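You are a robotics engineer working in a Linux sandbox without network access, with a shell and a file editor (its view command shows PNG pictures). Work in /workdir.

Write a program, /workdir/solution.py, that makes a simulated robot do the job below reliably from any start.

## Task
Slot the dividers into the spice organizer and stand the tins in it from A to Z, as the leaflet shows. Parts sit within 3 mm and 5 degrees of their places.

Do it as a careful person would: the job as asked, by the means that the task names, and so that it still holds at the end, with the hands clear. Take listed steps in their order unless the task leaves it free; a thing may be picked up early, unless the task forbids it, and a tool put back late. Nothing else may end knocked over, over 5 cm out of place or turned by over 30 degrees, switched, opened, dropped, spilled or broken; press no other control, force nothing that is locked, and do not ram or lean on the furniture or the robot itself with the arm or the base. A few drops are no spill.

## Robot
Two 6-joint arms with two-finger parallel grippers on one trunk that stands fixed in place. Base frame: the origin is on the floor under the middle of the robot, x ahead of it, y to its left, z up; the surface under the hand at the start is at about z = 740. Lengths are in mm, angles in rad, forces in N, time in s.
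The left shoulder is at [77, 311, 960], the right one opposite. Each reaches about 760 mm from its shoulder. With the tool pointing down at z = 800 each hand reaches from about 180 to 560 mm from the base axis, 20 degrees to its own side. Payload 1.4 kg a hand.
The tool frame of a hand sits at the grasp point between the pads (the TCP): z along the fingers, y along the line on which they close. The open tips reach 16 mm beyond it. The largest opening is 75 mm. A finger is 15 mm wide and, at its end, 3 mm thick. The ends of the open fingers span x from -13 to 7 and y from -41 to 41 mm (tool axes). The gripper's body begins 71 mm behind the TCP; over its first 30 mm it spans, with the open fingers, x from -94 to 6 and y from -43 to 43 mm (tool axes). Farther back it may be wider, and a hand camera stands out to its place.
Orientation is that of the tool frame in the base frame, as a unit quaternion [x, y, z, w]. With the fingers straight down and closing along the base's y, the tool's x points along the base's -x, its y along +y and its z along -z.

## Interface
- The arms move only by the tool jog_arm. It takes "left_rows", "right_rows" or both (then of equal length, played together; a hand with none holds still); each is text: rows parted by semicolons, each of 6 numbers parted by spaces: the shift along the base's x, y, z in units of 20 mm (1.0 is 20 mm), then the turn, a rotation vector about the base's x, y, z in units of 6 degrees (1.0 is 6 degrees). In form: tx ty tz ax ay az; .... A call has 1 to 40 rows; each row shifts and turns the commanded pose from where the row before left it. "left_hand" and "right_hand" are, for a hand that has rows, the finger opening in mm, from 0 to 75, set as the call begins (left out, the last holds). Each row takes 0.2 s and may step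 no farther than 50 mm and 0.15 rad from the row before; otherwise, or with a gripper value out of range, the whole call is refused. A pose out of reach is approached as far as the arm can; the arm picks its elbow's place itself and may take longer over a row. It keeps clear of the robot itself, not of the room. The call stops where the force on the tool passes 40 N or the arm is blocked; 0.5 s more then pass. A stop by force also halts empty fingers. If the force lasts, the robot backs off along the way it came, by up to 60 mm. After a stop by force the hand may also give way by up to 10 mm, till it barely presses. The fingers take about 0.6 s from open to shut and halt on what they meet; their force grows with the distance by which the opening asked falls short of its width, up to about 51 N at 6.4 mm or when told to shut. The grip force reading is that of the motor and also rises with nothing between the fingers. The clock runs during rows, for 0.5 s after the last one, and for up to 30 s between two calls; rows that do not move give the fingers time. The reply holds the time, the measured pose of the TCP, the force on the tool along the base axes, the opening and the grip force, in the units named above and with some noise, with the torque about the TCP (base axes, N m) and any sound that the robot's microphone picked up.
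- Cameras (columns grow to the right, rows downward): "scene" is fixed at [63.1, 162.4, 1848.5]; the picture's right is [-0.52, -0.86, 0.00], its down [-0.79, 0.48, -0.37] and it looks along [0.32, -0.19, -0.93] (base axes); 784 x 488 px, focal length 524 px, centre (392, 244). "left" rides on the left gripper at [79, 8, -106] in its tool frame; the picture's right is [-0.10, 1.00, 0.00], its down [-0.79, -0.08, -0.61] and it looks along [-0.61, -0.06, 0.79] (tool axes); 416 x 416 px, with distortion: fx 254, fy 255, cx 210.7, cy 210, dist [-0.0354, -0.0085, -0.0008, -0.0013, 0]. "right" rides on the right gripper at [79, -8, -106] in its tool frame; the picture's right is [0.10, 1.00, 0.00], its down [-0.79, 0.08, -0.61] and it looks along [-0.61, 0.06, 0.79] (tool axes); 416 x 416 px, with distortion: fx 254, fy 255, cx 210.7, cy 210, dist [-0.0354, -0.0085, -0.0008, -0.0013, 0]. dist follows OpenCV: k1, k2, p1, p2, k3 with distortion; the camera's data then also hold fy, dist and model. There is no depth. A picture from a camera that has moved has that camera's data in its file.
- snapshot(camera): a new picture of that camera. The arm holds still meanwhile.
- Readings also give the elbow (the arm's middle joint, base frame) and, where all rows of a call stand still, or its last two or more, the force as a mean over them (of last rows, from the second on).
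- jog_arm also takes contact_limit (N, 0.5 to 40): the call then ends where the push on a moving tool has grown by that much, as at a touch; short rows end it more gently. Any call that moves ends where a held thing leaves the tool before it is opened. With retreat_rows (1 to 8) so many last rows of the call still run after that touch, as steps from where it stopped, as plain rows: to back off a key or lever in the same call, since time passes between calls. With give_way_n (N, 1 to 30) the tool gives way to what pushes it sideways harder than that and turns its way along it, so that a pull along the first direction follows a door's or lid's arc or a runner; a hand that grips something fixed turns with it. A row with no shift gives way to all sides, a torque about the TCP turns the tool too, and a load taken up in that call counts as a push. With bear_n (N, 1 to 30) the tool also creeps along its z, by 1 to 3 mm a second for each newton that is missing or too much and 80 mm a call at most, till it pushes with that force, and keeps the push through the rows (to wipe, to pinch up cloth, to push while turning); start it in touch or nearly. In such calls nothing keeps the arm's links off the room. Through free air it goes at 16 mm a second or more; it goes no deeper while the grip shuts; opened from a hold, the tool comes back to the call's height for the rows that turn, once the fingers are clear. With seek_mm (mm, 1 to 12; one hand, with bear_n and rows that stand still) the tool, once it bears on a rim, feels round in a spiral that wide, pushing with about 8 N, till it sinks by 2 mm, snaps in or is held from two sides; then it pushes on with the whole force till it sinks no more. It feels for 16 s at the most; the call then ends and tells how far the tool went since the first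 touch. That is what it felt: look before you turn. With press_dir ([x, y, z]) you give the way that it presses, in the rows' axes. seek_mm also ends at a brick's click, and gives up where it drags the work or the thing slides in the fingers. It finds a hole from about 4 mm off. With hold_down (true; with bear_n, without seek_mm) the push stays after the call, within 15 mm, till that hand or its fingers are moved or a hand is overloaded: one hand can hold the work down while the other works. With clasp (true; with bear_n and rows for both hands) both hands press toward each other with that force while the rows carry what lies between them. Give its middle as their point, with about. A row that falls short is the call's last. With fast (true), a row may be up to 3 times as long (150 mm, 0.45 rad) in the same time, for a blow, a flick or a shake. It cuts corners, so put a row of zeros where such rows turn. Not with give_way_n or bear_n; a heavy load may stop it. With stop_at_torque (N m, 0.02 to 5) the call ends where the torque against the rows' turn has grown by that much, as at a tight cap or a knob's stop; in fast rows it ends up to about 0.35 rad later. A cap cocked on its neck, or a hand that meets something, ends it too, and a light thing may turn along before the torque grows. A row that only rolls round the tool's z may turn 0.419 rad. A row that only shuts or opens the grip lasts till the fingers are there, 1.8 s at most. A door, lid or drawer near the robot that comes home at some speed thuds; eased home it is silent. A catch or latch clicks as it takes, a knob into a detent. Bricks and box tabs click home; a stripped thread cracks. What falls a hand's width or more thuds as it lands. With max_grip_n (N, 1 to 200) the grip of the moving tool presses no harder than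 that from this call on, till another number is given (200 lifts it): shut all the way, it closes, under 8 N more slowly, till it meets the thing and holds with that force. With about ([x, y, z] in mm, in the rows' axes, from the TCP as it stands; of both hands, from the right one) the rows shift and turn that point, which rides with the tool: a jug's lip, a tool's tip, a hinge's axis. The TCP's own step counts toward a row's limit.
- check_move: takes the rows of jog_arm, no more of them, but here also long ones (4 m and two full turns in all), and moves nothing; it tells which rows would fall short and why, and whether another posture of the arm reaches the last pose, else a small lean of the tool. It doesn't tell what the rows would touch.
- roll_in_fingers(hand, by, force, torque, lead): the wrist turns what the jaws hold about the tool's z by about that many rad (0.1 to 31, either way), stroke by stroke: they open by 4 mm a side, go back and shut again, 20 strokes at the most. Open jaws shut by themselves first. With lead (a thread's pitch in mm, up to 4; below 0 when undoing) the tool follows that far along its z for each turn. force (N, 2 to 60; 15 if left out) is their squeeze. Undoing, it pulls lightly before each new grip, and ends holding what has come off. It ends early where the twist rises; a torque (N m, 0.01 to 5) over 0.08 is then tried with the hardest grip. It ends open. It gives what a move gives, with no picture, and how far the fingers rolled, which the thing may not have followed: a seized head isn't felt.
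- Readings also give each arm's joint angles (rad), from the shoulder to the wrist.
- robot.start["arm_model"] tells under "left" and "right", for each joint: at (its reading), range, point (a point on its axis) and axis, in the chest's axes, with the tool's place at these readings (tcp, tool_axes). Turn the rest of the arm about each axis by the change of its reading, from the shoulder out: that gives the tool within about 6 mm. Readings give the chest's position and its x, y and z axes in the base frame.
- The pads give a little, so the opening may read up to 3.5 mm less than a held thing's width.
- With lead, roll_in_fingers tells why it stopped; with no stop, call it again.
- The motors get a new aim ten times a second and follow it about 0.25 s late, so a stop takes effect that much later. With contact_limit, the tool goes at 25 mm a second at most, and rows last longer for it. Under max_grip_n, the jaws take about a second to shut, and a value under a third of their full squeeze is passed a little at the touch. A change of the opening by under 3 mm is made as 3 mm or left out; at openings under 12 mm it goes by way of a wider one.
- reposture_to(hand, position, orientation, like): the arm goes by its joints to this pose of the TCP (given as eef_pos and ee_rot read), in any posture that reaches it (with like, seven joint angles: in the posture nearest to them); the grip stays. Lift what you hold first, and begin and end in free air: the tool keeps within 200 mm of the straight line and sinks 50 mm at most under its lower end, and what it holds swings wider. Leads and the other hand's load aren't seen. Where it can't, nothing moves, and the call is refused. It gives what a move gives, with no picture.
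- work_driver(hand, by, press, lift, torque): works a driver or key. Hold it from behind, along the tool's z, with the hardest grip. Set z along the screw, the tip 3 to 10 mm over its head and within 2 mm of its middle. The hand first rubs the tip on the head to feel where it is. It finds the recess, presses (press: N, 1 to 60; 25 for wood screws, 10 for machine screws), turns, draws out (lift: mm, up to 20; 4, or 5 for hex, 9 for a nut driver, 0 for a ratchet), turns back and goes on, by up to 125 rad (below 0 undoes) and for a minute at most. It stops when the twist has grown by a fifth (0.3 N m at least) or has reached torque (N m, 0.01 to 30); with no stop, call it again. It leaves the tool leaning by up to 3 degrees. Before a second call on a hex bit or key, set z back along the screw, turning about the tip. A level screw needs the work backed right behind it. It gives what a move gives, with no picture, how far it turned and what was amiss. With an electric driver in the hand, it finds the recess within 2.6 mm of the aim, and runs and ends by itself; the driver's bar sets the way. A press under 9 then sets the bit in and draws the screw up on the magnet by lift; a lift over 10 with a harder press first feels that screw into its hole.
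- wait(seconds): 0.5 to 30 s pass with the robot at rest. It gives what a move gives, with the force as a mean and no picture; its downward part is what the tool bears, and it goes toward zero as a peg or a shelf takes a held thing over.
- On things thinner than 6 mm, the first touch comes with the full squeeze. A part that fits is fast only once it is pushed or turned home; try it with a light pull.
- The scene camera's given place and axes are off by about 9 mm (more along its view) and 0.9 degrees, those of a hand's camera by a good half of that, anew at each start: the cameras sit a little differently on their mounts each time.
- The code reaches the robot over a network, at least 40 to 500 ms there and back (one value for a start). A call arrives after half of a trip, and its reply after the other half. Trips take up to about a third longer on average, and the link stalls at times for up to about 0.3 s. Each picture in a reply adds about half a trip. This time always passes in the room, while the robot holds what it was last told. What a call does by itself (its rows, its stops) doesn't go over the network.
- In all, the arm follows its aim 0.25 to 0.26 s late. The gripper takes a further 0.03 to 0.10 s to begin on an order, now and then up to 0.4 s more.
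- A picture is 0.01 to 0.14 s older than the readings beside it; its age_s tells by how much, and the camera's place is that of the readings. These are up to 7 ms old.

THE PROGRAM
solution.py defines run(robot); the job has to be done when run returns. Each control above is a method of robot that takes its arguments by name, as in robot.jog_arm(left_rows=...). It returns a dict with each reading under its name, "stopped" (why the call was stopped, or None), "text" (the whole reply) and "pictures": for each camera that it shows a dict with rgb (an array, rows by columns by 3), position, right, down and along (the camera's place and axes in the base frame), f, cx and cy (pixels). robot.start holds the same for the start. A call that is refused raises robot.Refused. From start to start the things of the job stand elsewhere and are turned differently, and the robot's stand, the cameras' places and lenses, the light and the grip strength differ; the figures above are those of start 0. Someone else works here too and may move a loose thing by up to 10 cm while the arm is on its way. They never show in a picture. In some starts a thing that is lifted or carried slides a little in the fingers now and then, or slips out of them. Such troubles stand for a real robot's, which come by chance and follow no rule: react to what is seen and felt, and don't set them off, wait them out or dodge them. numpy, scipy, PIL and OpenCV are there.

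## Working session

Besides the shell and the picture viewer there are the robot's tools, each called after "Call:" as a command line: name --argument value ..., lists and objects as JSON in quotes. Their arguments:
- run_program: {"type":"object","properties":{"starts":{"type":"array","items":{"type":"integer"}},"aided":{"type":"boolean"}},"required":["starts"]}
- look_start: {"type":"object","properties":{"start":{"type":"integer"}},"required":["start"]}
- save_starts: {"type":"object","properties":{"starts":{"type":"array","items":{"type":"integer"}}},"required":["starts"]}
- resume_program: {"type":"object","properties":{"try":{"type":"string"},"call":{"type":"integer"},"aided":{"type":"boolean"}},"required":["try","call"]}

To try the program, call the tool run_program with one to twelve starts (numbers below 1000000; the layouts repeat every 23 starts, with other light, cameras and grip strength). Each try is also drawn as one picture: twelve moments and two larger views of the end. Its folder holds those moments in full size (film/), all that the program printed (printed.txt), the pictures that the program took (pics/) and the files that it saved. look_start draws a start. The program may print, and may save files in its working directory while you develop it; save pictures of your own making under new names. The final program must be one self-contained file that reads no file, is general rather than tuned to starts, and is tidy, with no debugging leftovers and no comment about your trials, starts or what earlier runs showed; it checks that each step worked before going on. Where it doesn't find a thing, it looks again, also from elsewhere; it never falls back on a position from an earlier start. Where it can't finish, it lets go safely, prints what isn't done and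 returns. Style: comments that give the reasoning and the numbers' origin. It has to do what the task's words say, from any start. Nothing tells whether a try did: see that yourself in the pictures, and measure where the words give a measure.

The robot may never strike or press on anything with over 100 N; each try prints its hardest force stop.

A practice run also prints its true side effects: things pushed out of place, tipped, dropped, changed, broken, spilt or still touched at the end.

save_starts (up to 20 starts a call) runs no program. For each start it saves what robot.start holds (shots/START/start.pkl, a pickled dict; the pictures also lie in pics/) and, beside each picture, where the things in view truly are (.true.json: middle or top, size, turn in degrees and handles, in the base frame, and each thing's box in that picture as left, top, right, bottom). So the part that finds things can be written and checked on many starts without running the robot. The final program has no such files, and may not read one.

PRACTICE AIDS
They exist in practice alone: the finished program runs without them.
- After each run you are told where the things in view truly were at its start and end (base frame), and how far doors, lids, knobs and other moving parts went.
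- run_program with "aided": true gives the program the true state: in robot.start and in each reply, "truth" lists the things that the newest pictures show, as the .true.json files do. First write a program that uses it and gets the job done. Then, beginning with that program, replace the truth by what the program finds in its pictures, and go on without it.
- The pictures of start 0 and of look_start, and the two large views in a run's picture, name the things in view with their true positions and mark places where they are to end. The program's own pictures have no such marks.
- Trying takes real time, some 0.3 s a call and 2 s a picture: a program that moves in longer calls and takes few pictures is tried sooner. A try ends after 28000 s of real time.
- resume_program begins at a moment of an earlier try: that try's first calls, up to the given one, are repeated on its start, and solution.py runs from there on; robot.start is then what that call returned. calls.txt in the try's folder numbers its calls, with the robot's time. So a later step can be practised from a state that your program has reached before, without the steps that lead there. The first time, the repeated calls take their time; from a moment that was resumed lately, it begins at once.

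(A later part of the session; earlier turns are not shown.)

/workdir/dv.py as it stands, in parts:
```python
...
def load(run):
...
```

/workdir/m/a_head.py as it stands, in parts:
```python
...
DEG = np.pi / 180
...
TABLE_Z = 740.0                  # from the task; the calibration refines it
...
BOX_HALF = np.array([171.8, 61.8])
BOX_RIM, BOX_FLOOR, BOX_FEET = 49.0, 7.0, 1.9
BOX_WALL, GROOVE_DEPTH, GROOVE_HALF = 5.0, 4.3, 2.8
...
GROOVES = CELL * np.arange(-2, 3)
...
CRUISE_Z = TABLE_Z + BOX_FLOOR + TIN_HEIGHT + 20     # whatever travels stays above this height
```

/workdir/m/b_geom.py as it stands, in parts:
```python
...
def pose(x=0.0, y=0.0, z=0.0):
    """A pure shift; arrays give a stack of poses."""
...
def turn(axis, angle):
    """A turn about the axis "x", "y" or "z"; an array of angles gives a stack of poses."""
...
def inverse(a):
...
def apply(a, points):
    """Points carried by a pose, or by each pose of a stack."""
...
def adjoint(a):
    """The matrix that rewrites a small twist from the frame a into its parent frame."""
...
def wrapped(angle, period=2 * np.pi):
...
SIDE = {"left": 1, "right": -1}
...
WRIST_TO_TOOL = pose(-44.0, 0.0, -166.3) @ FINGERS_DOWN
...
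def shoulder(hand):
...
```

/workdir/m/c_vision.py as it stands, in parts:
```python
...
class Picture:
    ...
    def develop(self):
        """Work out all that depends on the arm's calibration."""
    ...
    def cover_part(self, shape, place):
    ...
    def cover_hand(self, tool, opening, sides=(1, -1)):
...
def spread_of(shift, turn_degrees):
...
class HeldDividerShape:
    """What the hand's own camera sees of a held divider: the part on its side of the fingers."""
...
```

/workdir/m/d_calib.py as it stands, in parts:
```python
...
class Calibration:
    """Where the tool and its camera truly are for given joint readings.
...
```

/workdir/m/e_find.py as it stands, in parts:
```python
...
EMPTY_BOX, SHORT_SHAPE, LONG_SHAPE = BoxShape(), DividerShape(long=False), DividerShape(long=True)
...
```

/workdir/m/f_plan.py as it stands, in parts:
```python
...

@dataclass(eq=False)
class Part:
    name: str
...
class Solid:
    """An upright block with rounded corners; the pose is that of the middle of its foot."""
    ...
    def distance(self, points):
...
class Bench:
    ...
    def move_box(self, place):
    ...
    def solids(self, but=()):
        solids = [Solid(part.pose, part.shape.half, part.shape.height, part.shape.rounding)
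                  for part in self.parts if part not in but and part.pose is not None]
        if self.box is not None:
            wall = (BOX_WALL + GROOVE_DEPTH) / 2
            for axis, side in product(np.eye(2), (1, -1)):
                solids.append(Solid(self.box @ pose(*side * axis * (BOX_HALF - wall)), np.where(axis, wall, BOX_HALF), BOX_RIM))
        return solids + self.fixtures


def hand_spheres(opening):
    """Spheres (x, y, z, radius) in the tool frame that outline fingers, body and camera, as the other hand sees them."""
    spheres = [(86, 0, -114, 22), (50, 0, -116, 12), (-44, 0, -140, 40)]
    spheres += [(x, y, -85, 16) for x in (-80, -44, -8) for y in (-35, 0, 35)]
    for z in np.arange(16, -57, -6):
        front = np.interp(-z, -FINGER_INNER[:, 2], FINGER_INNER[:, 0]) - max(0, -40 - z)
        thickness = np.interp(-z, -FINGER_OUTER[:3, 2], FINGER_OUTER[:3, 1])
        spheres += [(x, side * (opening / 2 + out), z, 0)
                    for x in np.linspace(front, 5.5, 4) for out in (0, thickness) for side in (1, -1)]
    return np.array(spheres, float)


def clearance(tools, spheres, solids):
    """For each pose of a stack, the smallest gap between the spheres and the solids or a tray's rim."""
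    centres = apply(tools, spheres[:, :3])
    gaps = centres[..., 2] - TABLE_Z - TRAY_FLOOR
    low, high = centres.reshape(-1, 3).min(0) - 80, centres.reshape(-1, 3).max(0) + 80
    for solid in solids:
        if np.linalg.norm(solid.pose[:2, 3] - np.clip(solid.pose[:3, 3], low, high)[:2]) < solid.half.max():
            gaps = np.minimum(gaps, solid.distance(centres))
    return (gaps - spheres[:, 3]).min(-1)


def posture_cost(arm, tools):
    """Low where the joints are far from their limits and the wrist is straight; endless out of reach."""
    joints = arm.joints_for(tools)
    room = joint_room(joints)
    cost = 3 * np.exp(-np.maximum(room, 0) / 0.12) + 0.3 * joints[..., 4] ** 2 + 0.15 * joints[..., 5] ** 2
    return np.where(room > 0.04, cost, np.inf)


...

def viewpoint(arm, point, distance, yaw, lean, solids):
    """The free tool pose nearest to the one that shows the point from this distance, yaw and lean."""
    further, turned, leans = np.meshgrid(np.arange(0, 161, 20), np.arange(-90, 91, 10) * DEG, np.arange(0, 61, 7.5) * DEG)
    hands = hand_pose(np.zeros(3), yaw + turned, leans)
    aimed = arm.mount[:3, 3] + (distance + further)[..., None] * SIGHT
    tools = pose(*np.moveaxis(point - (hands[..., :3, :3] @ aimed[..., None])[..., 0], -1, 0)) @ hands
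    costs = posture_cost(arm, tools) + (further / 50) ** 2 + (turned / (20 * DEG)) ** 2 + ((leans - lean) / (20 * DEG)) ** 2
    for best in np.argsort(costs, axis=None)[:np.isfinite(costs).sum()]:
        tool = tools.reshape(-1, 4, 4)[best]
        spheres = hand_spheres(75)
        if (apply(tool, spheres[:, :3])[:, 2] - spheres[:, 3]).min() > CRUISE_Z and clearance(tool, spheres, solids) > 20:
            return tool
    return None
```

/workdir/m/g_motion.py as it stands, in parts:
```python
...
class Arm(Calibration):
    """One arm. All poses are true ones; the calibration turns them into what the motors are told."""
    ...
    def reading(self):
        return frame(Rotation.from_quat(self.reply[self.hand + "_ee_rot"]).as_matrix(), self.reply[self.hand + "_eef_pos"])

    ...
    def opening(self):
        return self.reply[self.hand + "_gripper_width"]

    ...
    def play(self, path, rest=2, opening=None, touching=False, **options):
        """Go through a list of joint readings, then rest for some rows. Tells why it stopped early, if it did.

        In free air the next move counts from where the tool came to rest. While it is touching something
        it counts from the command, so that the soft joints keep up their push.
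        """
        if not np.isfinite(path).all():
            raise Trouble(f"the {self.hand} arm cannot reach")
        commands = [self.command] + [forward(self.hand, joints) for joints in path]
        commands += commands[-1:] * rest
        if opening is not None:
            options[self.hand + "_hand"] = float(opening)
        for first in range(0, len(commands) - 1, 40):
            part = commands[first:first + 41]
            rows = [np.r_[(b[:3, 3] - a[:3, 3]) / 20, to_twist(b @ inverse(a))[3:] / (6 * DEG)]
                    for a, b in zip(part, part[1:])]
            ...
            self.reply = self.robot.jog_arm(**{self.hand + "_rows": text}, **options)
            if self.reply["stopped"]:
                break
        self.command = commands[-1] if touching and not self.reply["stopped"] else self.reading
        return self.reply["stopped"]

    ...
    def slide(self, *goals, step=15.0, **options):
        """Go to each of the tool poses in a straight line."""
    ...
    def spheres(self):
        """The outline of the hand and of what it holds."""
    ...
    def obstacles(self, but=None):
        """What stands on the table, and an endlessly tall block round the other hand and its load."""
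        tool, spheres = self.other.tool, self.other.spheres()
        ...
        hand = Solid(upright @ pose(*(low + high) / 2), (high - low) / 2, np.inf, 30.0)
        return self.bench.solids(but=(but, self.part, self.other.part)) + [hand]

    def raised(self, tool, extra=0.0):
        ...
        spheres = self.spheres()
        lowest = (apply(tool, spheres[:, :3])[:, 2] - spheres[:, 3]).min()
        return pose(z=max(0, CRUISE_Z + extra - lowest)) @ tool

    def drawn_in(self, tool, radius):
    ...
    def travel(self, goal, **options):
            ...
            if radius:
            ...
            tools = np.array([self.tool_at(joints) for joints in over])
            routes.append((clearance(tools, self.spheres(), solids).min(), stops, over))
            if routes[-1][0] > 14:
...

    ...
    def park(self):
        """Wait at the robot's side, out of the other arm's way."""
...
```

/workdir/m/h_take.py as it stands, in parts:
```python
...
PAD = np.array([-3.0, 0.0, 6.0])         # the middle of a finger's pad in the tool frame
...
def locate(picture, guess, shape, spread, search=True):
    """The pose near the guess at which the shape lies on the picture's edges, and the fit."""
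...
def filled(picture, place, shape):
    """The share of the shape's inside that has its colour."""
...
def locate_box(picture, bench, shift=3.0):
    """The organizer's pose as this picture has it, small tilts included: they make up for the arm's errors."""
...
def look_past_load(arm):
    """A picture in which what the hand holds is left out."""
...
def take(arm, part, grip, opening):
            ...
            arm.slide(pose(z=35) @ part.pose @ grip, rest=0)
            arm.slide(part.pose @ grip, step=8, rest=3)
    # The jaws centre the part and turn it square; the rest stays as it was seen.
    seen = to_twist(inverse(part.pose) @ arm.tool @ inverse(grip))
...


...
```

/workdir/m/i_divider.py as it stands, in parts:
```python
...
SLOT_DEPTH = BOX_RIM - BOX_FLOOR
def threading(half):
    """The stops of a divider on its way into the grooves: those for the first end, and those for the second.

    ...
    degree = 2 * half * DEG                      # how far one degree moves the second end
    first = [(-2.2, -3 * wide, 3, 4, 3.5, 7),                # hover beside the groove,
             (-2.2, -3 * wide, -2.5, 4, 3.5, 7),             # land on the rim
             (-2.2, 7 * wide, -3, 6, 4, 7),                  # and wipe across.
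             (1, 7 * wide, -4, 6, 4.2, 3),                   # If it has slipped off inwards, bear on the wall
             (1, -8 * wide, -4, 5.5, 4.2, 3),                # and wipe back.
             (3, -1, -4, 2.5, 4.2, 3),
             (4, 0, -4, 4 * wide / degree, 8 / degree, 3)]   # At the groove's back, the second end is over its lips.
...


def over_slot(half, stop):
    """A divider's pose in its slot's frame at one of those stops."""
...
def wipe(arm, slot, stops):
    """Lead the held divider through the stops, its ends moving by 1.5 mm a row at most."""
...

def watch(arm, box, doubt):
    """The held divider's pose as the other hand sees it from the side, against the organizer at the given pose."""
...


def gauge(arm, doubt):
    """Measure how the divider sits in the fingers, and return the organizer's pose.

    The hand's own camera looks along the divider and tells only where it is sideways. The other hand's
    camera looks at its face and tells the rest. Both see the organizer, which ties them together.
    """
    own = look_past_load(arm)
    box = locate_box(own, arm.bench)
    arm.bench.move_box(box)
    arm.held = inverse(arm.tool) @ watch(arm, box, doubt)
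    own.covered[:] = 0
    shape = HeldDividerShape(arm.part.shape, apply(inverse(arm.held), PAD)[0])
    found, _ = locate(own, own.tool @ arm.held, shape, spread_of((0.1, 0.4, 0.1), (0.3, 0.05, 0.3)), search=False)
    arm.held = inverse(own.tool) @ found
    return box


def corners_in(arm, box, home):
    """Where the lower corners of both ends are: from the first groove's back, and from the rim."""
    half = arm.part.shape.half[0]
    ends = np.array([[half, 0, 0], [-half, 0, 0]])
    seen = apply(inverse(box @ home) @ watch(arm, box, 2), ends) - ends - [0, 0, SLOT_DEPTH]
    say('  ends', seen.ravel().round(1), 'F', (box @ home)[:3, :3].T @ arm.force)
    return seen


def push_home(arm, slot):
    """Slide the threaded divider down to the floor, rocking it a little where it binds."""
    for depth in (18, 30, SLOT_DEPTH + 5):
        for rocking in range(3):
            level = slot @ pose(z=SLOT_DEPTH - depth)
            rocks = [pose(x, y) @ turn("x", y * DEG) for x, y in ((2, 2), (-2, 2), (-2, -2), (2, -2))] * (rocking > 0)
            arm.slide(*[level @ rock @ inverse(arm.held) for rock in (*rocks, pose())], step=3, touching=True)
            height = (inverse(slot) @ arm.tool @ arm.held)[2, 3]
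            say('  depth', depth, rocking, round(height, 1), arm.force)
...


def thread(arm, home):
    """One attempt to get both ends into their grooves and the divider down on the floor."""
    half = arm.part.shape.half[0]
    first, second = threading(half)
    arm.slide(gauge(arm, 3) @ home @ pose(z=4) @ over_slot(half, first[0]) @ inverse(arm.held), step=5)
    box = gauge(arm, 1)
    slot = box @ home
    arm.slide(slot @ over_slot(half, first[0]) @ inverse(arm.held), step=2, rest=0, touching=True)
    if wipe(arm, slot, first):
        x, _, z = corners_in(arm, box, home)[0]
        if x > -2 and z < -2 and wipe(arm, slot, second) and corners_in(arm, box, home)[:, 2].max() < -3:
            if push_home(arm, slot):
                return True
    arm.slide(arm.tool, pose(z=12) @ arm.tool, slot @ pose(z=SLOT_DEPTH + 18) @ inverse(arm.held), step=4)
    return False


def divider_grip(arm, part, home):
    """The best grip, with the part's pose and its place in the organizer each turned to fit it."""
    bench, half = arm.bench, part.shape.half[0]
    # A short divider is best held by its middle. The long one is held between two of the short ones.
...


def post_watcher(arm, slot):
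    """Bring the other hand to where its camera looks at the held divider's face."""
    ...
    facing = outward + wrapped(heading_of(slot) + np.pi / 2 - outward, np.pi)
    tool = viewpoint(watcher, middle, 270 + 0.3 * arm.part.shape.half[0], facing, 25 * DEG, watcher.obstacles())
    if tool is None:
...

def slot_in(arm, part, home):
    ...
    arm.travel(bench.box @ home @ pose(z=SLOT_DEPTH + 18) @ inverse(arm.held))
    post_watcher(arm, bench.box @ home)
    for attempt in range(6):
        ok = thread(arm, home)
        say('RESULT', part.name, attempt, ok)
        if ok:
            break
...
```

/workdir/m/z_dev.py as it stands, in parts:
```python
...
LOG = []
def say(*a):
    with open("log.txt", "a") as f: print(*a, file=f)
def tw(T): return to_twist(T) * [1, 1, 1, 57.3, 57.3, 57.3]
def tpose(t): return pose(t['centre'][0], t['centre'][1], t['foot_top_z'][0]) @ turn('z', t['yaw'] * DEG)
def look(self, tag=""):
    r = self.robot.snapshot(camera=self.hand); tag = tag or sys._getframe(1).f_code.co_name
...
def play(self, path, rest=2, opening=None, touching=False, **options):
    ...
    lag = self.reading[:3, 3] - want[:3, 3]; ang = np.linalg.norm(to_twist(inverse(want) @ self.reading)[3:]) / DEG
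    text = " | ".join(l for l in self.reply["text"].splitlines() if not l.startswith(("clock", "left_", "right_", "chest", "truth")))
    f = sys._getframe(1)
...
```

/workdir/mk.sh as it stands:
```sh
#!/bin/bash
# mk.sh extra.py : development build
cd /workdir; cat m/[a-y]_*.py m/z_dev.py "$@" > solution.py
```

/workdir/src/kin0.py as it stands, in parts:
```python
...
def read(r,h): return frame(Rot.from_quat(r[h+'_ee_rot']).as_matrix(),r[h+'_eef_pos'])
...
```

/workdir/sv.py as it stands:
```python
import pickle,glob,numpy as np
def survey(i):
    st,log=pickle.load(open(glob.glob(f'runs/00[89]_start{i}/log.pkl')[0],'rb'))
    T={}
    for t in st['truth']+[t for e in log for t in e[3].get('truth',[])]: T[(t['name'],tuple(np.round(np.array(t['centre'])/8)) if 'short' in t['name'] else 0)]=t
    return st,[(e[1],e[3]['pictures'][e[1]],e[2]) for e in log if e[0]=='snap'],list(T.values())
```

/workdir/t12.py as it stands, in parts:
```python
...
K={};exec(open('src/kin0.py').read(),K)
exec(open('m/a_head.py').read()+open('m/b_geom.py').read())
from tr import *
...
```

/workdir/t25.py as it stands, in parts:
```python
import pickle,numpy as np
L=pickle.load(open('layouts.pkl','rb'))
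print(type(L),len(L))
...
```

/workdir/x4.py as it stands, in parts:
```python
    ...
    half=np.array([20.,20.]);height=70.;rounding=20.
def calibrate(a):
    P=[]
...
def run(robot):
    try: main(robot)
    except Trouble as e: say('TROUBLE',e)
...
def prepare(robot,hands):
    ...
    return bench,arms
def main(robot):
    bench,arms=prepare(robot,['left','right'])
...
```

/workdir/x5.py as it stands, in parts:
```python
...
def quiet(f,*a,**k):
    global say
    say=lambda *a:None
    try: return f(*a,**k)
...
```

```bash
cd /workdir && python3 - <<'E'
import re
def sub(f,a,b,n=1):
    s=open(f).read(); assert a in s,(f,a); open(f,'w').write(s.replace(a,b,n))
sub('m/a_head.py','49.0, 7.0, 1.9','49.0, 8.8, 1.9')
sub('m/f_plan.py','''@dataclass
class Bench:''','''# The deck on which the arms stand, as far as check_move keeps a hand away from it.
DECK = Solid(pose(z=TABLE_Z), np.array([150.0, 430.0]), 107.0)


@dataclass
class Bench:''')
sub('m/f_plan.py','return solids + self.fixtures','return solids + self.fixtures + [DECK]')
sub('m/f_plan.py','< solid.half.max():','< np.linalg.norm(solid.half):')
sub('m/z_dev.py','''l.startswith(("clock", "left_", "right_", "chest", "truth"))''','''l.startswith(("clock", "left_", "right_", "chest", "truth", "left joints", "right joints"))''')
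E
cat >> m/z_dev.py <<'E'
class Counting:
    def __init__(self, robot): self._r, self.n, self.start, self.Refused = robot, 0, robot.start, robot.Refused
    def __getattr__(self, name):
        f = getattr(self._r, name)
        def call(**kw):
            self.n += 1
            return f(**kw)
        return call
def checkpoint(arms, note=""):
    a = arms["left"]; bench = a.bench
    st = dict(arms={h: {k: getattr(x, k) for k in ("values", "covariance", "base", "white", "box_guess", "command", "held")} | dict(part=bench.parts.index(x.part) if x.part else None) for h, x in arms.items()},
              box=bench.box, parts=[(p.name, p.pose, p.home) for p in bench.parts], fixtures=[(s.pose, s.half, s.height, s.rounding) for s in bench.fixtures])
    pickle.dump(st, open(f"cp{a.robot.n}.pkl", "wb")); say("CHECKPOINT", a.robot.n, note)
def restore(robot, file):
    st = pickle.load(open(file, "rb")); bench = Bench(); bench.box = st["box"]
    bench.parts = [Part(n, shape_of(n), p, h) for n, p, h in st["parts"]]; bench.fixtures = [Solid(*f) for f in st["fixtures"]]
    arms = {h: Arm(robot, h, bench) for h in SIDE}; arms["left"].other, arms["right"].other = arms["right"], arms["left"]
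    for h, x in arms.items():
        d = dict(st["arms"][h]); k = d.pop("part"); x.__dict__.update(d); x.part = None if k is None else bench.parts[k]
    return bench, arms
E
python3 - <<'E'
s=open('/workdir/x4.py').read()
s=s.replace("    try: main(robot)","    try: main(Counting(robot))")
s=s.replace("def calibrate(a):","def shape_of(n): return LONG_SHAPE if 'long' in n else SHORT_SHAPE if 'short' in n else TinStub\ndef calibrate(a):")
s=s[:s.index("def main")]+'''def dividers(bench,arms):
    homes=sorted([pose(g,0,BOX_FLOOR)@turn('z',np.pi/2) for g in GROOVES],key=lambda h:-(bench.box@h)[1,3])
    for part,home in zip([p for p in bench.parts if 'short' in p.name]+[p for p in bench.parts if 'long' in p.name],homes+[pose(z=BOX_FLOOR)]):
        if part.home is not None: continue
        if 'long' in part.name: arms['left'].park()
        checkpoint(arms,part.name)
        slot_in(arms['right'],part,home)
    arms['left'].park();arms['right'].park();checkpoint(arms,'done')
def main(robot):
    dividers(*prepare(robot,['left','right']))
'''
open('/workdir/x4.py','w').write(s)
E
cat > t26.py <<'E'
from dv import *
exec(open('m/z_dev.py').read().split('def look')[0].replace('def say(*a):\n    with open("log.txt", "a") as f: print(*a, file=f)','say=lambda *a:None'))
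L=pickle.load(open('layouts.pkl','rb'))
class TinStub: half=np.array([20.,20.]);height=70.;rounding=20.
def shape_of(n): return LONG_SHAPE if 'long' in n else SHORT_SHAPE if 'short' in n else TinStub
def world(i):
    T=survey(23+i)[2];bench=Bench();bench.box=tpose(T[0])
    bench.parts=[Part(t['name'],shape_of(t['name']),tpose(t)) for t in T[1:]]
    A={h:Calibration(h) for h in SIDE}
    for a in A.values(): a.bench=bench
    return bench,A
if __name__=='__main__':
  for i in range(23):
    bench,A=world(i);out=[]
    homes=sorted([pose(g,0,BOX_FLOOR)@turn('z',np.pi/2) for g in GROOVES],key=lambda h:-(bench.box@h)[1,3])
    def say(*a): out.append(f'{a[2]},{a[3]}:{a[4]:.1f}')
    for part,home in zip(sorted([p for p in bench.parts if 'short' in p.name],key=lambda p:p.pose[0,3])+[p for p in bench.parts if 'long' in p.name],homes+[pose(z=BOX_FLOOR)]):
        try: divider_grip(A['right'],part,home)
        except Trouble: pass
        part.home=home;bench.move_box(bench.box)
    print(i,len(bench.parts),'  '.join(out))
E
python3 t26.py
```

```text
Traceback (most recent call last):
  File "/workdir/t26.py", line 18, in <module>
    try: divider_grip(A['right'],part,home)
         ~~~~~~~~~~~~^^^^^^^^^^^^^^^^^^^^^^
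  File "/workdir/m/i_divider.py", line 136, in divider_grip
    say('PLAN', part.name, offsets[best], leans[best], costs[best])
    ^^^
NameError: name 'say' is not defined
```

```bash
cd /workdir && cat >> dv.py <<'E'
SAID=[]
def say(*a): SAID.append(a)
class TinStub: half=np.array([20.,20.]);height=70.;rounding=20.
def shape_of(n): return LONG_SHAPE if 'long' in n else SHORT_SHAPE if 'short' in n else TinStub
def world(i):
    T=survey(23+i)[2];bench=Bench();bench.box=tpose(T[0])
    bench.parts=[Part(t['name'],shape_of(t['name']),tpose(t)) for t in T[1:]]
    A={h:Calibration(h) for h in SIDE}
    for a in A.values(): a.bench=bench
    return bench,A
E
cat > t26.py <<'E'
from dv import *
for i in range(23):
    bench,A=world(i);SAID.clear()
    homes=sorted([pose(g,0,BOX_FLOOR)@turn('z',np.pi/2) for g in GROOVES],key=lambda h:-(bench.box@h)[1,3])
    for part,home in zip(sorted([p for p in bench.parts if 'short' in p.name],key=lambda p:p.pose[0,3])+[p for p in bench.parts if 'long' in p.name],homes+[pose(z=BOX_FLOOR)]):
        try: divider_grip(A['right'],part,home)
        except Trouble: pass
        part.home=home;bench.move_box(bench.box)
    print(i,len(bench.parts),'  '.join(f'{a[2]},{a[3]}:{a[4]:.1f}' for a in SAID))
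E
python3 t26.py
```

```text
0 16 0,5:0.6  0,5:0.6  0,5:0.6  0,5:0.7  0,5:0.7  -22,10:3.9
1 16 0,10:0.9  0,10:0.8  0,10:0.7  0,5:0.7  0,10:0.8  -22,10:3.9
2 17 0,25:1.5  0,10:1.0  0,10:0.8  0,5:0.8  0,5:0.8  -27,20:4.2
3 15 0,0:inf  0,30:5.0  0,20:1.5  0,15:1.1  0,10:1.0  23,30:4.7
4 15 0,10:0.9  0,10:0.8  0,5:0.8  0,5:0.7  0,5:0.7  -22,10:3.7
5 15 0,5:0.7  0,5:0.7  0,5:0.7  0,5:0.8  0,10:0.8  -22,10:3.8
6 16 0,5:0.8  0,5:0.7  0,5:0.7  0,5:0.7  0,5:0.7  -22,10:3.7
7 15 0,10:0.6  0,5:0.6  0,5:0.6  0,5:0.6  0,5:0.6  -22,10:4.0
8 16 0,15:0.9  0,10:0.8  0,10:0.8  0,5:0.8  0,10:0.8  -22,10:3.9
9 15 0,10:0.8  0,5:0.7  0,5:0.7  0,5:0.7  0,5:0.7  -22,10:3.7
10 17 0,5:2.1  0,0:1.0  0,5:1.0  0,5:1.0  0,5:1.0  -22,10:3.5
11 17 0,5:0.5  0,5:0.5  0,5:0.5  0,5:0.5  0,5:0.6  -22,10:4.1
12 16 0,5:0.6  0,5:0.6  0,5:0.7  0,5:0.7  0,5:0.8  -22,10:3.7
13 16 0,30:5.3  0,20:1.2  0,10:0.9  0,10:0.8  0,5:0.7  -27,20:4.3
14 16 28,30:9.1  0,25:2.0  0,15:1.2  0,10:1.0  0,10:0.9  23,30:4.7
15 15 0,10:0.8  0,10:0.8  0,10:0.7  0,10:0.8  0,10:0.8  -22,5:4.0
16 16 0,10:1.0  0,10:0.8  0,5:0.8  0,5:0.8  0,10:0.8  -27,20:4.2
17 15 0,15:0.9  0,10:0.8  0,10:0.7  0,10:0.8  0,10:0.8  -27,20:4.7
18 16 0,10:0.9  0,10:0.8  0,5:0.7  0,5:0.8  0,10:0.8  28,20:4.3
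19 16 0,25:1.8  0,15:1.1  0,10:0.9  0,10:0.9  0,10:0.9  -27,20:4.4
20 15 0,5:0.6  0,5:0.6  0,5:0.6  0,5:0.6  0,5:0.6  -22,10:3.9
21 16 0,30:2.1  0,20:1.2  0,10:1.0  0,10:0.9  0,10:0.9  28,20:4.6
22 15 0,10:0.8  0,10:0.7  0,10:0.7  0,5:0.7  0,5:0.7  -22,10:4.0
```

```bash
cd /workdir && cat > ed.py <<'E'
def sub(f,a,b,n=1):
    f='/workdir/'+f;s=open(f).read(); assert a in s,(f,a); open(f,'w').write(s.replace(a,b,n))
E
python3 - <<'E'
from ed import sub
sub('m/f_plan.py','(50, 0, -116, 12), (-44, 0, -140, 40)]','(50, 0, -116, 12), (-44, 0, -140, 40), (-44, 0, -220, 45)]')
sub('m/f_plan.py','def viewpoint(arm, point, distance, yaw, lean, solids):','def viewpoint(arm, point, distance, yaw, lean, solids, margin=20):')
sub('m/f_plan.py','clearance(tool, spheres, solids) > 20:','clearance(tool, spheres, solids) > margin:')
sub('m/g_motion.py','''            if self.reply["stopped"]:
                break
        self.command = commands[-1] if touching and not self.reply["stopped"] else self.reading
        return self.reply["stopped"]''','''            stopped = self.reply["stopped"] or ("out of reach" in self.reply["text"] and "out of reach")
            if stopped:
                break
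        self.command = commands[-1] if touching and not stopped else self.reading
        return stopped''')
sub('m/h_take.py','''            arm.slide(part.pose @ grip, step=8, rest=3)
''','''            if arm.slide(part.pose @ grip, step=8, rest=3) == "out of reach":
                # The robot keeps the hand off its own deck; the open jaws leave room to stand a little aside.
                arm.slide(pose(x=4) @ arm.aim, pose(x=4) @ part.pose @ grip, step=8, rest=3)
''')
sub('m/i_divider.py','''    first = [(-2.2, -3 * wide, 3, 4, 3.5, 7),                # hover beside the groove,
             (-2.2, -3 * wide, -2.5, 4, 3.5, 7),             # land on the rim
             (-2.2, 7 * wide, -3, 6, 4, 7),                  # and wipe across.
             (1, 7 * wide, -4, 6, 4.2, 3),                   # If it has slipped off inwards, bear on the wall
             (1, -8 * wide, -4, 5.5, 4.2, 3),                # and wipe back.
             (3, -1, -4, 2.5, 4.2, 3),''','''    first = [(-2.8, -3 * wide, 3, 4, 5, 7),                  # hover beside the groove,
             (-2.8, -3 * wide, -2.5, 4, 5, 7),               # land on the rim
             (-2.8, 7 * wide, -3, 6, 5, 7),                  # and wipe across.
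             (1, 7 * wide, -4, 6, 5, 3),                     # If it has slipped off inwards, bear on the wall
             (1, -8 * wide, -4, 5.5, 5, 3),                  # and wipe back.
             (3, -1, -4, 2.5, 5, 3),''')
sub('m/i_divider.py','def post_watcher(arm, slot):','def post_watcher(arm, slot, margin):')
sub('m/i_divider.py','facing, 25 * DEG, watcher.obstacles())','facing, 25 * DEG, watcher.obstacles(), margin)')
sub('m/i_divider.py','''    post_watcher(arm, bench.box @ home)
    for attempt in range(6):
''','''    for attempt in range(6):
        if attempt % 2 == 0:
            post_watcher(arm, bench.box @ home, 40 + 5 * attempt)
''')
E
./mk.sh x4.py; cat > lg.sh <<'E'
#!/bin/bash
# lg.sh RUN : condensed log
for d in /workdir/runs/$1*; do echo "== $d"; grep -E "PLAN|RESULT|TROUBLE|ends|watch|grasp|Error|!!" $d/log.txt | cut -c1-150; grep -E "reach|stop" $d/moves.txt | cut -c1-260 | head -8; tail -5 $d/printed.txt | cut -c1-200; done
E
chmod +x lg.sh
```

```text
(no output)
```

Call:
run_program --starts '[0,10]' --aided true

```text
start 0: the program ran to its end; ended at 397 s after 187 calls; force stops 0; side effects: spices long is still touched; picture: runs/027_start0/film.png
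truly, at the start (base frame, mm): spice organizer middle [408.0, -143.0, 764.0], turned 99.0 degrees; short divider middle [307.0, -440.0, 764.0], turned -90.0 degrees; short divider middle [343.0, -440.0, 764.0], turned -90.0 degrees; short divider middle [379.0, -440.0, 764.0], turned -90.0 degrees; short divider middle [415.0, -440.0, 764.0], turned -90.0 degrees; short divider middle [451.0, -440.0, 764.0], turned -90.0 degrees; long divider middle [449.0, -548.0, 764.0], turned 0.0 degrees; anise tin middle [682.0, 105.0, 775.0], turned 100.0 degrees; basil tin middle [567.0, 232.0, 779.0], turned -173.0 degrees; chili tin middle [563.0, -414.0, 779.0], turned 144.0 degrees; dill tin middle [417.0, 188.0, 779.0], turned 39.0 degrees; fennel tin middle [564.0, -478.0, 779.0], turned -171.0 degrees; ginger tin middle [312.0, 164.0, 779.0], turned -142.0 degrees; mace tin middle [572.0, -181.0, 775.0], turned -56.0 degrees; nutmeg tin middle [584.0, -336.0, 775.0], turned 97.0 degrees; oregano tin middle [566.0, 397.0, 775.0], turned 159.0 degrees
truly, at the end (base frame, mm): spice organizer middle [408.0, -143.0, 764.0], turned 99.0 degrees; short divider middle [392.0, -33.0, 769.0], turned 9.0 degrees; short divider middle [400.0, -88.0, 769.0], turned 8.0 degrees; short divider middle [409.0, -143.0, 769.0], turned 8.0 degrees; short divider middle [416.0, -197.0, 769.0], turned 8.0 degrees; short divider middle [425.0, -251.0, 769.0], turned 8.0 degrees; long divider middle [407.0, -141.0, 829.0], turned 98.0 degrees; anise tin middle [682.0, 105.0, 775.0], turned 100.0 degrees; basil tin middle [567.0, 232.0, 779.0], turned -173.0 degrees; chili tin middle [563.0, -414.0, 779.0], turned 144.0 degrees; dill tin middle [417.0, 188.0, 779.0], turned 39.0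 degrees; fennel tin middle [564.0, -478.0, 779.0], turned -171.0 degrees; ginger tin middle [312.0, 164.0, 779.0], turned -142.0 degrees; mace tin middle [572.0, -181.0, 775.0], turned -56.0 degrees; nutmeg tin middle [584.0, -336.0, 775.0], turned 97.0 degrees; oregano tin middle [566.0, 397.0, 775.0], turned 159.0 degrees

start 10: the program ran to its end; ended at 142 s after 58 calls; force stops 0; side effects: spices short0 is still touched; picture: runs/027_start10/film.png
truly, at the start (base frame, mm): spice organizer middle [366.0, -116.0, 764.0], turned -141.0 degrees; short divider middle [204.0, -375.0, 764.0], turned -89.0 degrees; short divider middle [240.0, -375.0, 764.0], turned -89.0 degrees; short divider middle [276.0, -374.0, 764.0], turned -89.0 degrees; short divider middle [312.0, -373.0, 764.0], turned -89.0 degrees; short divider middle [348.0, -373.0, 764.0], turned -89.0 degrees; long divider middle [348.0, -481.0, 764.0], turned 1.0 degrees; anise tin middle [488.0, 84.0, 775.0], turned -107.0 degrees; basil tin middle [333.0, 374.0, 775.0], turned -56.0 degrees; chili tin middle [561.0, -601.0, 775.0], turned -144.0 degrees; dill tin middle [378.0, 272.0, 779.0], turned -81.0 degrees; fennel tin middle [486.0, -435.0, 779.0], turned -25.0 degrees; ginger tin middle [246.0, 83.0, 775.0], turned 115.0 degrees; mace tin middle [399.0, 84.0, 775.0], turned -60.0 degrees; nutmeg tin middle [420.0, -358.0, 779.0], turned -60.0 degrees; pepper tin middle [290.0, 237.0, 779.0], turned 16.0 degrees
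truly, at the end (base frame, mm): spice organizer middle [366.0, -116.0, 764.0], turned -141.0 degrees; short divider middle [451.0, -45.0, 830.0], turned -51.0 degrees; short divider middle [240.0, -375.0, 764.0], turned -89.0 degrees; short divider middle [276.0, -374.0, 764.0], turned -89.0 degrees; short divider middle [312.0, -373.0, 764.0], turned -89.0 degrees; short divider middle [348.0, -373.0, 764.0], turned -89.0 degrees; long divider middle [348.0, -481.0, 764.0], turned 1.0 degrees; anise tin middle [488.0, 84.0, 775.0], turned -107.0 degrees; basil tin middle [333.0, 374.0, 775.0], turned -56.0 degrees; chili tin middle [561.0, -601.0, 775.0], turned -144.0 degrees; dill tin middle [378.0, 272.0, 779.0], turned -81.0 degrees; fennel tin middle [486.0, -435.0, 779.0], turned -25.0 degrees; ginger tin middle [246.0, 83.0, 775.0], turned 115.0 degrees; mace tin middle [399.0, 84.0, 775.0], turned -60.0 degrees; nutmeg tin middle [421.0, -358.0, 779.0], turned -60.0 degrees; oregano tin middle [279.0, 447.0, 775.0], turned -115.0 degrees
```

```bash
cd /workdir; ./lg.sh 027
```

```text
== /workdir/runs/027_start0
PLAN short divider 0 5 0.6605673502297916
  at grasp [-0.08  0.6   0.17  0.05 -0.24  0.01]
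watch -81 -81 38 307
  ends [ 0.5 -0.1 -2.9  1.  -5.   6.6] F [-5.56 -2.58  0.43]
  ends [-0.7 -0.7 -6.  -0.7 -1.1 -4.8] F [-2.01 -1.21  0.11]
RESULT short divider 0 True
PLAN short divider 0 5 0.6491969451054782
  at grasp [-2.08 -0.12 -1.31  0.03  0.08 -0.28]
watch -81 -81 38 307
  ends [ 0.5  0.3 -3.7  0.9 -3.8  5.3] F [4.57 0.7  0.37]
  ends [-0.7 -0.6 -6.6 -0.7 -0.8 -6.4] F [3.97 2.11 0.08]
RESULT short divider 0 True
PLAN short divider 0 5 0.6497219338801874
  at grasp [-1.78  0.07 -1.79 -0.09  0.1   0.13]
watch -81 -81 38 307
  ends [ 0.3  0.6 -5.4  0.8 -3.7  4.8] F [-0.88 -0.47  1.1 ]
  ends [ 0.4 -0.5 -6.6  0.4 -1.  -7. ] F [-1.28  0.91 -0.39]
RESULT short divider 0 True
PLAN short divider 0 5 0.660262149219236
  at grasp [-1.45  0.56 -1.39  0.08  0.14 -0.35]
watch -81 -81 38 307
  ends [ 0.4  0.4 -4.5  0.9 -4.2  5.1] F [ 3.25  0.7  -0.22]
  ends [-0.  -0.4 -7.4  0.  -1.1 -5.7] F [ 0.1  -0.02 -0.  ]
RESULT short divider 0 True
PLAN short divider 0 5 0.6905373750967823
  at grasp [-0.56  1.29 -0.46  0.07 -0.04 -0.34]
watch -81 -81 38 307
  ends [ 0.4  1.  -3.5  1.  -3.5  6.8] F [ 2.18 -0.34  0.29]
  ends [-0.  -0.7 -7.1 -0.  -0.7 -6.7] F [2.75 0.79 0.18]
RESULT short divider 0 True
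PLAN long divider -22 10 3.941433110241492
  at grasp [ 0.99  0.31  1.01 -0.01  0.03  0.11]
watch -1 9 38 320
TROUBLE the left arm was stopped on its way: out of reach
397 l travel 34  lag [-35.4  83.1  15.3] 6.8 F [-1.   3.4 -0.2] w 75.0 out of reach left hand out of reach, approached as far as the arm can: row 29 (row 29: the arm would meet the other arm; short by 25.0 mm and 0.035 rad)
== /workdir/runs/027_start10
PLAN short divider 0 5 2.1141224279757385
  at grasp [ 1.38 -4.32 -1.54  0.09 -0.16  0.14]
watch 19 39 45 307
TROUBLE the left arm was stopped on its way: out of reach
122 r take 5  lag [ 0.2  0.1 13.8] 0.5 F [ 0.3 -0.4  1. ] w 19.4 out of reach right hand out of reach, approached as far as the arm can: row 4 (row 4: the arm would meet the robot's body; short by 6.0 mm and 0.0 rad)
142 l travel 32  lag [-52.5  81.4  15. ] 10.6 F [-0.1  2.9 -0.2] w 74.9 out of reach left hand out of reach, approached as far as the arm can: row 27 (row 27: the arm would meet the other arm; short by 26.0 mm and 0.052 rad)
```

```bash
cd /workdir && python3 - <<'E'
from ed import sub
sub('m/f_plan.py','''def posture_cost(arm, tools):''','''LINK_RADIUS = 50.0


def links_of(hand, tool):
    """An endlessly tall block round the arm's links: they lie in the upright plane through shoulder and wrist."""
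    span = (tool @ inverse(WRIST_TO_TOOL))[:2, 3] - shoulder(hand)[:2]
    middle = pose(*shoulder(hand)[:2] + span / 2, TABLE_Z) @ turn("z", np.arctan2(span[1], span[0]))
    return Solid(middle, np.array([np.linalg.norm(span) / 2 + LINK_RADIUS, LINK_RADIUS]), np.inf, LINK_RADIUS)


def arm_clearance(hand, tools, spheres, solids):
    """The same as clearance, and also between the arm's links and whatever is endlessly tall."""
    wrists = (tools @ inverse(WRIST_TO_TOOL))[..., None, :3, 3]
    links = wrists + np.linspace(0, 0.7, 8)[:, None] * (shoulder(hand) - wrists)
    gaps = [solid.distance(links).min(-1) - LINK_RADIUS for solid in solids if solid.height == np.inf]
    return np.min([clearance(tools, spheres, solids), *gaps], 0)


def posture_cost(arm, tools):''')
sub('m/f_plan.py','''        if (apply(tool, spheres[:, :3])[:, 2] - spheres[:, 3]).min() > CRUISE_Z and clearance(tool, spheres, solids) > margin:
''','''        lowest = (apply(tool, spheres[:, :3])[:, 2] - spheres[:, 3]).min()
        if lowest > CRUISE_Z and arm_clearance(arm.hand, tool, spheres, solids) > margin:
''')
sub('m/g_motion.py','"""What stands on the table, and an endlessly tall block round the other hand and its load."""','"""What stands on the table, and endlessly tall blocks round the other arm, its hand and its load."""')
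sub('m/g_motion.py','self.other.part)) + [hand]','self.other.part)) + [hand, links_of(self.other.hand, tool)]')
sub('m/g_motion.py','routes.append((clearance(tools, self.spheres(), solids).min(), stops, over))','routes.append((arm_clearance(self.hand, tools, self.spheres(), solids).min(), stops, over))')
sub('m/i_divider.py','40 + 5 * attempt','25 + 5 * attempt')
E
cat > t27.py <<'E'
from dv import *
class R:
    start={h+'_ee_rot':[0,1,0,0] for h in SIDE}|{h+'_eef_pos':[260,460*SIDE[h],970] for h in SIDE}|{h+'_gripper_width':75 for h in SIDE}
def put(a,T,w):
    a.reply=dict(a.reply);a.reply[a.hand+'_ee_rot']=Rotation.from_matrix(T[:3,:3]).as_quat();a.reply[a.hand+'_eef_pos']=T[:3,3];a.reply[a.hand+'_gripper_width']=w;a.command=T
def arms_for(bench):
    A={h:Arm(R,h,bench) for h in SIDE};A['left'].other,A['right'].other=A['right'],A['left'];return A
if __name__=='__main__':
  Arm.travel=lambda *a,**k:None
  for i in range(23):
    bench,_=world(i);A=arms_for(bench);a=A['right'];out=[]
    homes=sorted([pose(g,0,BOX_FLOOR)@turn('z',np.pi/2) for g in GROOVES],key=lambda h:-(bench.box@h)[1,3])
    for part,home in zip(sorted([p for p in bench.parts if 'short' in p.name],key=lambda p:p.pose[0,3])+[p for p in bench.parts if 'long' in p.name],homes+[pose(z=BOX_FLOOR)]):
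        try:
            g,_,h=divider_grip(a,part,home);a.part=part;a.held=inverse(g);put(a,bench.box@h@pose(z=58)@g,4)
            post_watcher(a,bench.box@h,25);s=SAID[-1];out.append(f'{wrapped(s[1]-s[2],360):.0f}/{s[3]}/{s[4]}')
        except Trouble as e: out.append(str(e)[:14])
        part.home=home;bench.move_box(bench.box)
    print(i,'  '.join(out))
E
python3 t27.py
```

```text
0 0/38/287  0/38/287  0/38/287  0/38/287  0/38/287  -30/45/380
1 0/38/287  0/38/287  0/38/287  0/38/287  10/38/287  -30/45/340
2 10/38/287  10/38/287  10/38/287  10/38/287  10/38/287  -10/45/340
3 there is no ro  10/38/287  10/38/287  10/38/287  10/38/287  -10/30/340
4 0/38/287  0/38/287  0/38/287  0/38/287  0/38/287  -20/45/340
5 0/38/287  0/38/287  0/38/307  -10/38/307  -10/38/307  20/38/320
6 0/38/287  0/38/287  0/38/287  0/38/287  0/38/287  -20/38/360
7 0/38/287  0/38/287  0/38/287  10/38/287  10/45/287  -30/45/380
8 0/38/287  0/38/287  0/38/287  0/38/287  0/38/287  -20/52/340
9 0/38/287  0/38/287  0/38/287  0/38/287  0/38/287  -20/45/360
10 -50/45/347  -50/45/327  20/45/287  20/38/307  10/38/287  0/30/340
11 0/38/287  0/38/287  0/38/287  0/38/287  10/38/287  -30/52/340
12 0/38/287  0/38/307  -10/38/307  -10/38/327  -10/45/327  20/38/320
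13 0/38/287  0/38/287  0/38/287  0/38/287  0/38/287  -20/38/340
14 10/38/287  0/38/287  0/38/287  0/38/287  0/38/287  -10/38/320
15 0/38/287  0/38/287  0/38/287  0/38/287  0/38/287  -30/45/360
16 20/38/307  20/38/307  20/38/307  10/45/287  20/38/307  -10/45/320
17 0/38/287  0/38/287  10/38/287  10/38/287  10/45/287  -30/45/360
18 30/45/307  20/52/287  20/52/287  20/45/307  20/45/307  -10/30/340
19 0/38/287  0/38/287  0/38/287  0/38/287  0/38/287  -20/45/340
20 0/38/287  0/38/287  0/38/287  0/38/287  10/38/287  -30/52/340
21 0/38/287  0/38/287  0/38/287  0/38/287  0/38/287  -10/38/360
22 0/38/287  0/38/287  0/38/287  0/38/287  10/38/287  -20/52/360
```

```bash
cd /workdir && python3 - <<'E'
s=open('m/i_divider.py').read()
a=s.index('def watch(');b=s.index('def push_home')
s=s[:a]+'''def gauge(arm, doubt):
    """Measure how the divider sits in the fingers, and return the organizer's pose.

    The hand's own camera looks along the divider and tells only where it is sideways. The other hand's
    camera looks at its face and tells the rest. Both see the organizer, which ties them together.
    """
    own, side, shape, tool = look_past_load(arm), arm.other.look(), arm.part.shape, arm.tool
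    box = locate_box(own, arm.bench)
    arm.bench.move_box(box)
    side.cover_part(shape, tool @ arm.held)
    side.cover_hand(tool, arm.opening)
    seen_tool = locate_box(side, arm.bench) @ inverse(box) @ tool
    side.develop()
    side.cover_hand(seen_tool, arm.opening, sides=[np.sign(apply(inverse(tool), side.camera[:3, 3])[1])])
    pad = apply(inverse(arm.held), PAD)
    sliding = adjoint(pose(*pad)) @ spread_of((doubt, 0.2, doubt), (0.1, doubt * 40 / shape.half[0], 0.05))
    found, fit = locate(side, seen_tool @ arm.held, shape, sliding)
    say('   filled', filled(side, found, shape))
    own.covered[:] = 0
    found, _ = locate(own, tool @ inverse(seen_tool) @ found, HeldDividerShape(shape, pad[0]),
                      spread_of((0.1, 0.4, 0.1), (0.3, 0.05, 0.3)), search=False)
    arm.held = inverse(tool) @ found
    return box


def corners_in(arm, slot):
    """Where the lower corners of both ends are: along the slot and across it from their places, and over the rim."""
    ends = np.outer([1, -1], [arm.part.shape.half[0], 0, 0])
    seen = apply(inverse(slot) @ arm.tool @ arm.held, ends) - ends - [0, 0, SLOT_DEPTH]
    say('  ends', seen.ravel().round(1), 'F', slot[:3, :3].T @ arm.force, 'held', tw(inverse(arm.held))[[0, 2]], round(np.arcsin(arm.held[2, 0]) / DEG, 1))
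    return seen


'''+s[b:]
a=s.index('def thread(');b=s.index('def divider_grip')
s=s[:a]+'''def thread(arm, home):
    """One attempt to get both ends into their grooves and the divider down on the floor."""
    half = arm.part.shape.half[0]
    first, second = threading(half)
    arm.slide(gauge(arm, 3) @ home @ pose(z=4) @ over_slot(half, first[0]) @ inverse(arm.held), step=5)
    slot = gauge(arm, 1) @ home
    corners_in(arm, slot)
    arm.slide(slot @ over_slot(half, first[0]) @ inverse(arm.held), step=2, rest=0, touching=True)
    if wipe(arm, slot, first):
        slot = gauge(arm, 2) @ home
        x, _, z = corners_in(arm, slot)[0]
        if x > -2 and z < -2 and wipe(arm, slot, second):
            slot = gauge(arm, 2) @ home
            if corners_in(arm, slot)[:, 2].max() < -3 and push_home(arm, slot):
                return True
    arm.slide(arm.tool, pose(z=12) @ arm.tool, slot @ pose(z=SLOT_DEPTH + 18) @ inverse(arm.held), step=4)
    return False


'''+s[b:]
open('m/i_divider.py','w').write(s)
E
./mk.sh x4.py
```

```text
(no output)
```

Call:
run_program --starts '[0,10]' --aided true

```text
start 0: the program ran to its end; ended at 446 s after 218 calls; force stops 0; side effects: none; picture: runs/028_start0/film.png
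truly, at the start (base frame, mm): spice organizer middle [408.0, -143.0, 764.0], turned 99.0 degrees; short divider middle [307.0, -440.0, 764.0], turned -90.0 degrees; short divider middle [343.0, -440.0, 764.0], turned -90.0 degrees; short divider middle [379.0, -440.0, 764.0], turned -90.0 degrees; short divider middle [415.0, -440.0, 764.0], turned -90.0 degrees; short divider middle [451.0, -440.0, 764.0], turned -90.0 degrees; long divider middle [449.0, -548.0, 764.0], turned 0.0 degrees; anise tin middle [682.0, 105.0, 775.0], turned 100.0 degrees; basil tin middle [567.0, 232.0, 779.0], turned -173.0 degrees; chili tin middle [563.0, -414.0, 779.0], turned 144.0 degrees; dill tin middle [417.0, 188.0, 779.0], turned 39.0 degrees; fennel tin middle [564.0, -478.0, 779.0], turned -171.0 degrees; ginger tin middle [312.0, 164.0, 779.0], turned -142.0 degrees; mace tin middle [572.0, -181.0, 775.0], turned -56.0 degrees; nutmeg tin middle [584.0, -336.0, 775.0], turned 97.0 degrees; oregano tin middle [566.0, 397.0, 775.0], turned 159.0 degrees
truly, at the end (base frame, mm): spice organizer middle [408.0, -143.0, 764.0], turned 98.0 degrees; short divider middle [392.0, -33.0, 769.0], turned 8.0 degrees; short divider middle [400.0, -88.0, 769.0], turned 8.0 degrees; short divider middle [408.0, -143.0, 769.0], turned 9.0 degrees; short divider middle [416.0, -197.0, 769.0], turned 8.0 degrees; short divider middle [424.0, -251.0, 769.0], turned 8.0 degrees; long divider middle [408.0, -142.0, 769.0], turned 98.0 degrees; anise tin middle [682.0, 105.0, 775.0], turned 100.0 degrees; basil tin middle [567.0, 232.0, 779.0], turned -173.0 degrees; chili tin middle [563.0, -414.0, 779.0], turned 144.0 degrees; dill tin middle [417.0, 188.0, 779.0], turned 39.0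 degrees; fennel tin middle [564.0, -478.0, 779.0], turned -171.0 degrees; ginger tin middle [312.0, 164.0, 779.0], turned -142.0 degrees; mace tin middle [572.0, -181.0, 775.0], turned -56.0 degrees; nutmeg tin middle [584.0, -336.0, 775.0], turned 97.0 degrees; oregano tin middle [566.0, 397.0, 775.0], turned 159.0 degrees

start 10: the program ran to its end; ended at 377 s after 207 calls; force stops 0; side effects: none; picture: runs/028_start10/film.png
truly, at the start (base frame, mm): spice organizer middle [366.0, -116.0, 764.0], turned -141.0 degrees; short divider middle [204.0, -375.0, 764.0], turned -89.0 degrees; short divider middle [240.0, -375.0, 764.0], turned -89.0 degrees; short divider middle [276.0, -374.0, 764.0], turned -89.0 degrees; short divider middle [312.0, -373.0, 764.0], turned -89.0 degrees; short divider middle [348.0, -373.0, 764.0], turned -89.0 degrees; long divider middle [348.0, -481.0, 764.0], turned 1.0 degrees; anise tin middle [488.0, 84.0, 775.0], turned -107.0 degrees; basil tin middle [333.0, 374.0, 775.0], turned -56.0 degrees; chili tin middle [561.0, -601.0, 775.0], turned -144.0 degrees; dill tin middle [378.0, 272.0, 779.0], turned -81.0 degrees; fennel tin middle [486.0, -435.0, 779.0], turned -25.0 degrees; ginger tin middle [246.0, 83.0, 775.0], turned 115.0 degrees; mace tin middle [399.0, 84.0, 775.0], turned -60.0 degrees; nutmeg tin middle [420.0, -358.0, 779.0], turned -60.0 degrees; pepper tin middle [290.0, 237.0, 779.0], turned 16.0 degrees
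truly, at the end (base frame, mm): spice organizer middle [366.0, -116.0, 764.0], turned -141.0 degrees; short divider middle [452.0, -47.0, 769.0], turned -51.0 degrees; short divider middle [409.0, -81.0, 769.0], turned -51.0 degrees; short divider middle [366.0, -116.0, 769.0], turned -51.0 degrees; short divider middle [312.0, -375.0, 764.0], turned -89.0 degrees; short divider middle [348.0, -373.0, 764.0], turned -89.0 degrees; long divider middle [348.0, -481.0, 764.0], turned 1.0 degrees; anise tin middle [488.0, 84.0, 775.0], turned -107.0 degrees; basil tin middle [333.0, 374.0, 775.0], turned -56.0 degrees; chili tin middle [561.0, -601.0, 775.0], turned -144.0 degrees; dill tin middle [378.0, 272.0, 779.0], turned -81.0 degrees; fennel tin middle [486.0, -435.0, 779.0], turned -25.0 degrees; ginger tin middle [246.0, 83.0, 775.0], turned 115.0 degrees; mace tin middle [399.0, 84.0, 775.0], turned -60.0 degrees; nutmeg tin middle [421.0, -358.0, 779.0], turned -60.0 degrees; oregano tin middle [279.0, 447.0, 775.0], turned -115.0 degrees
```

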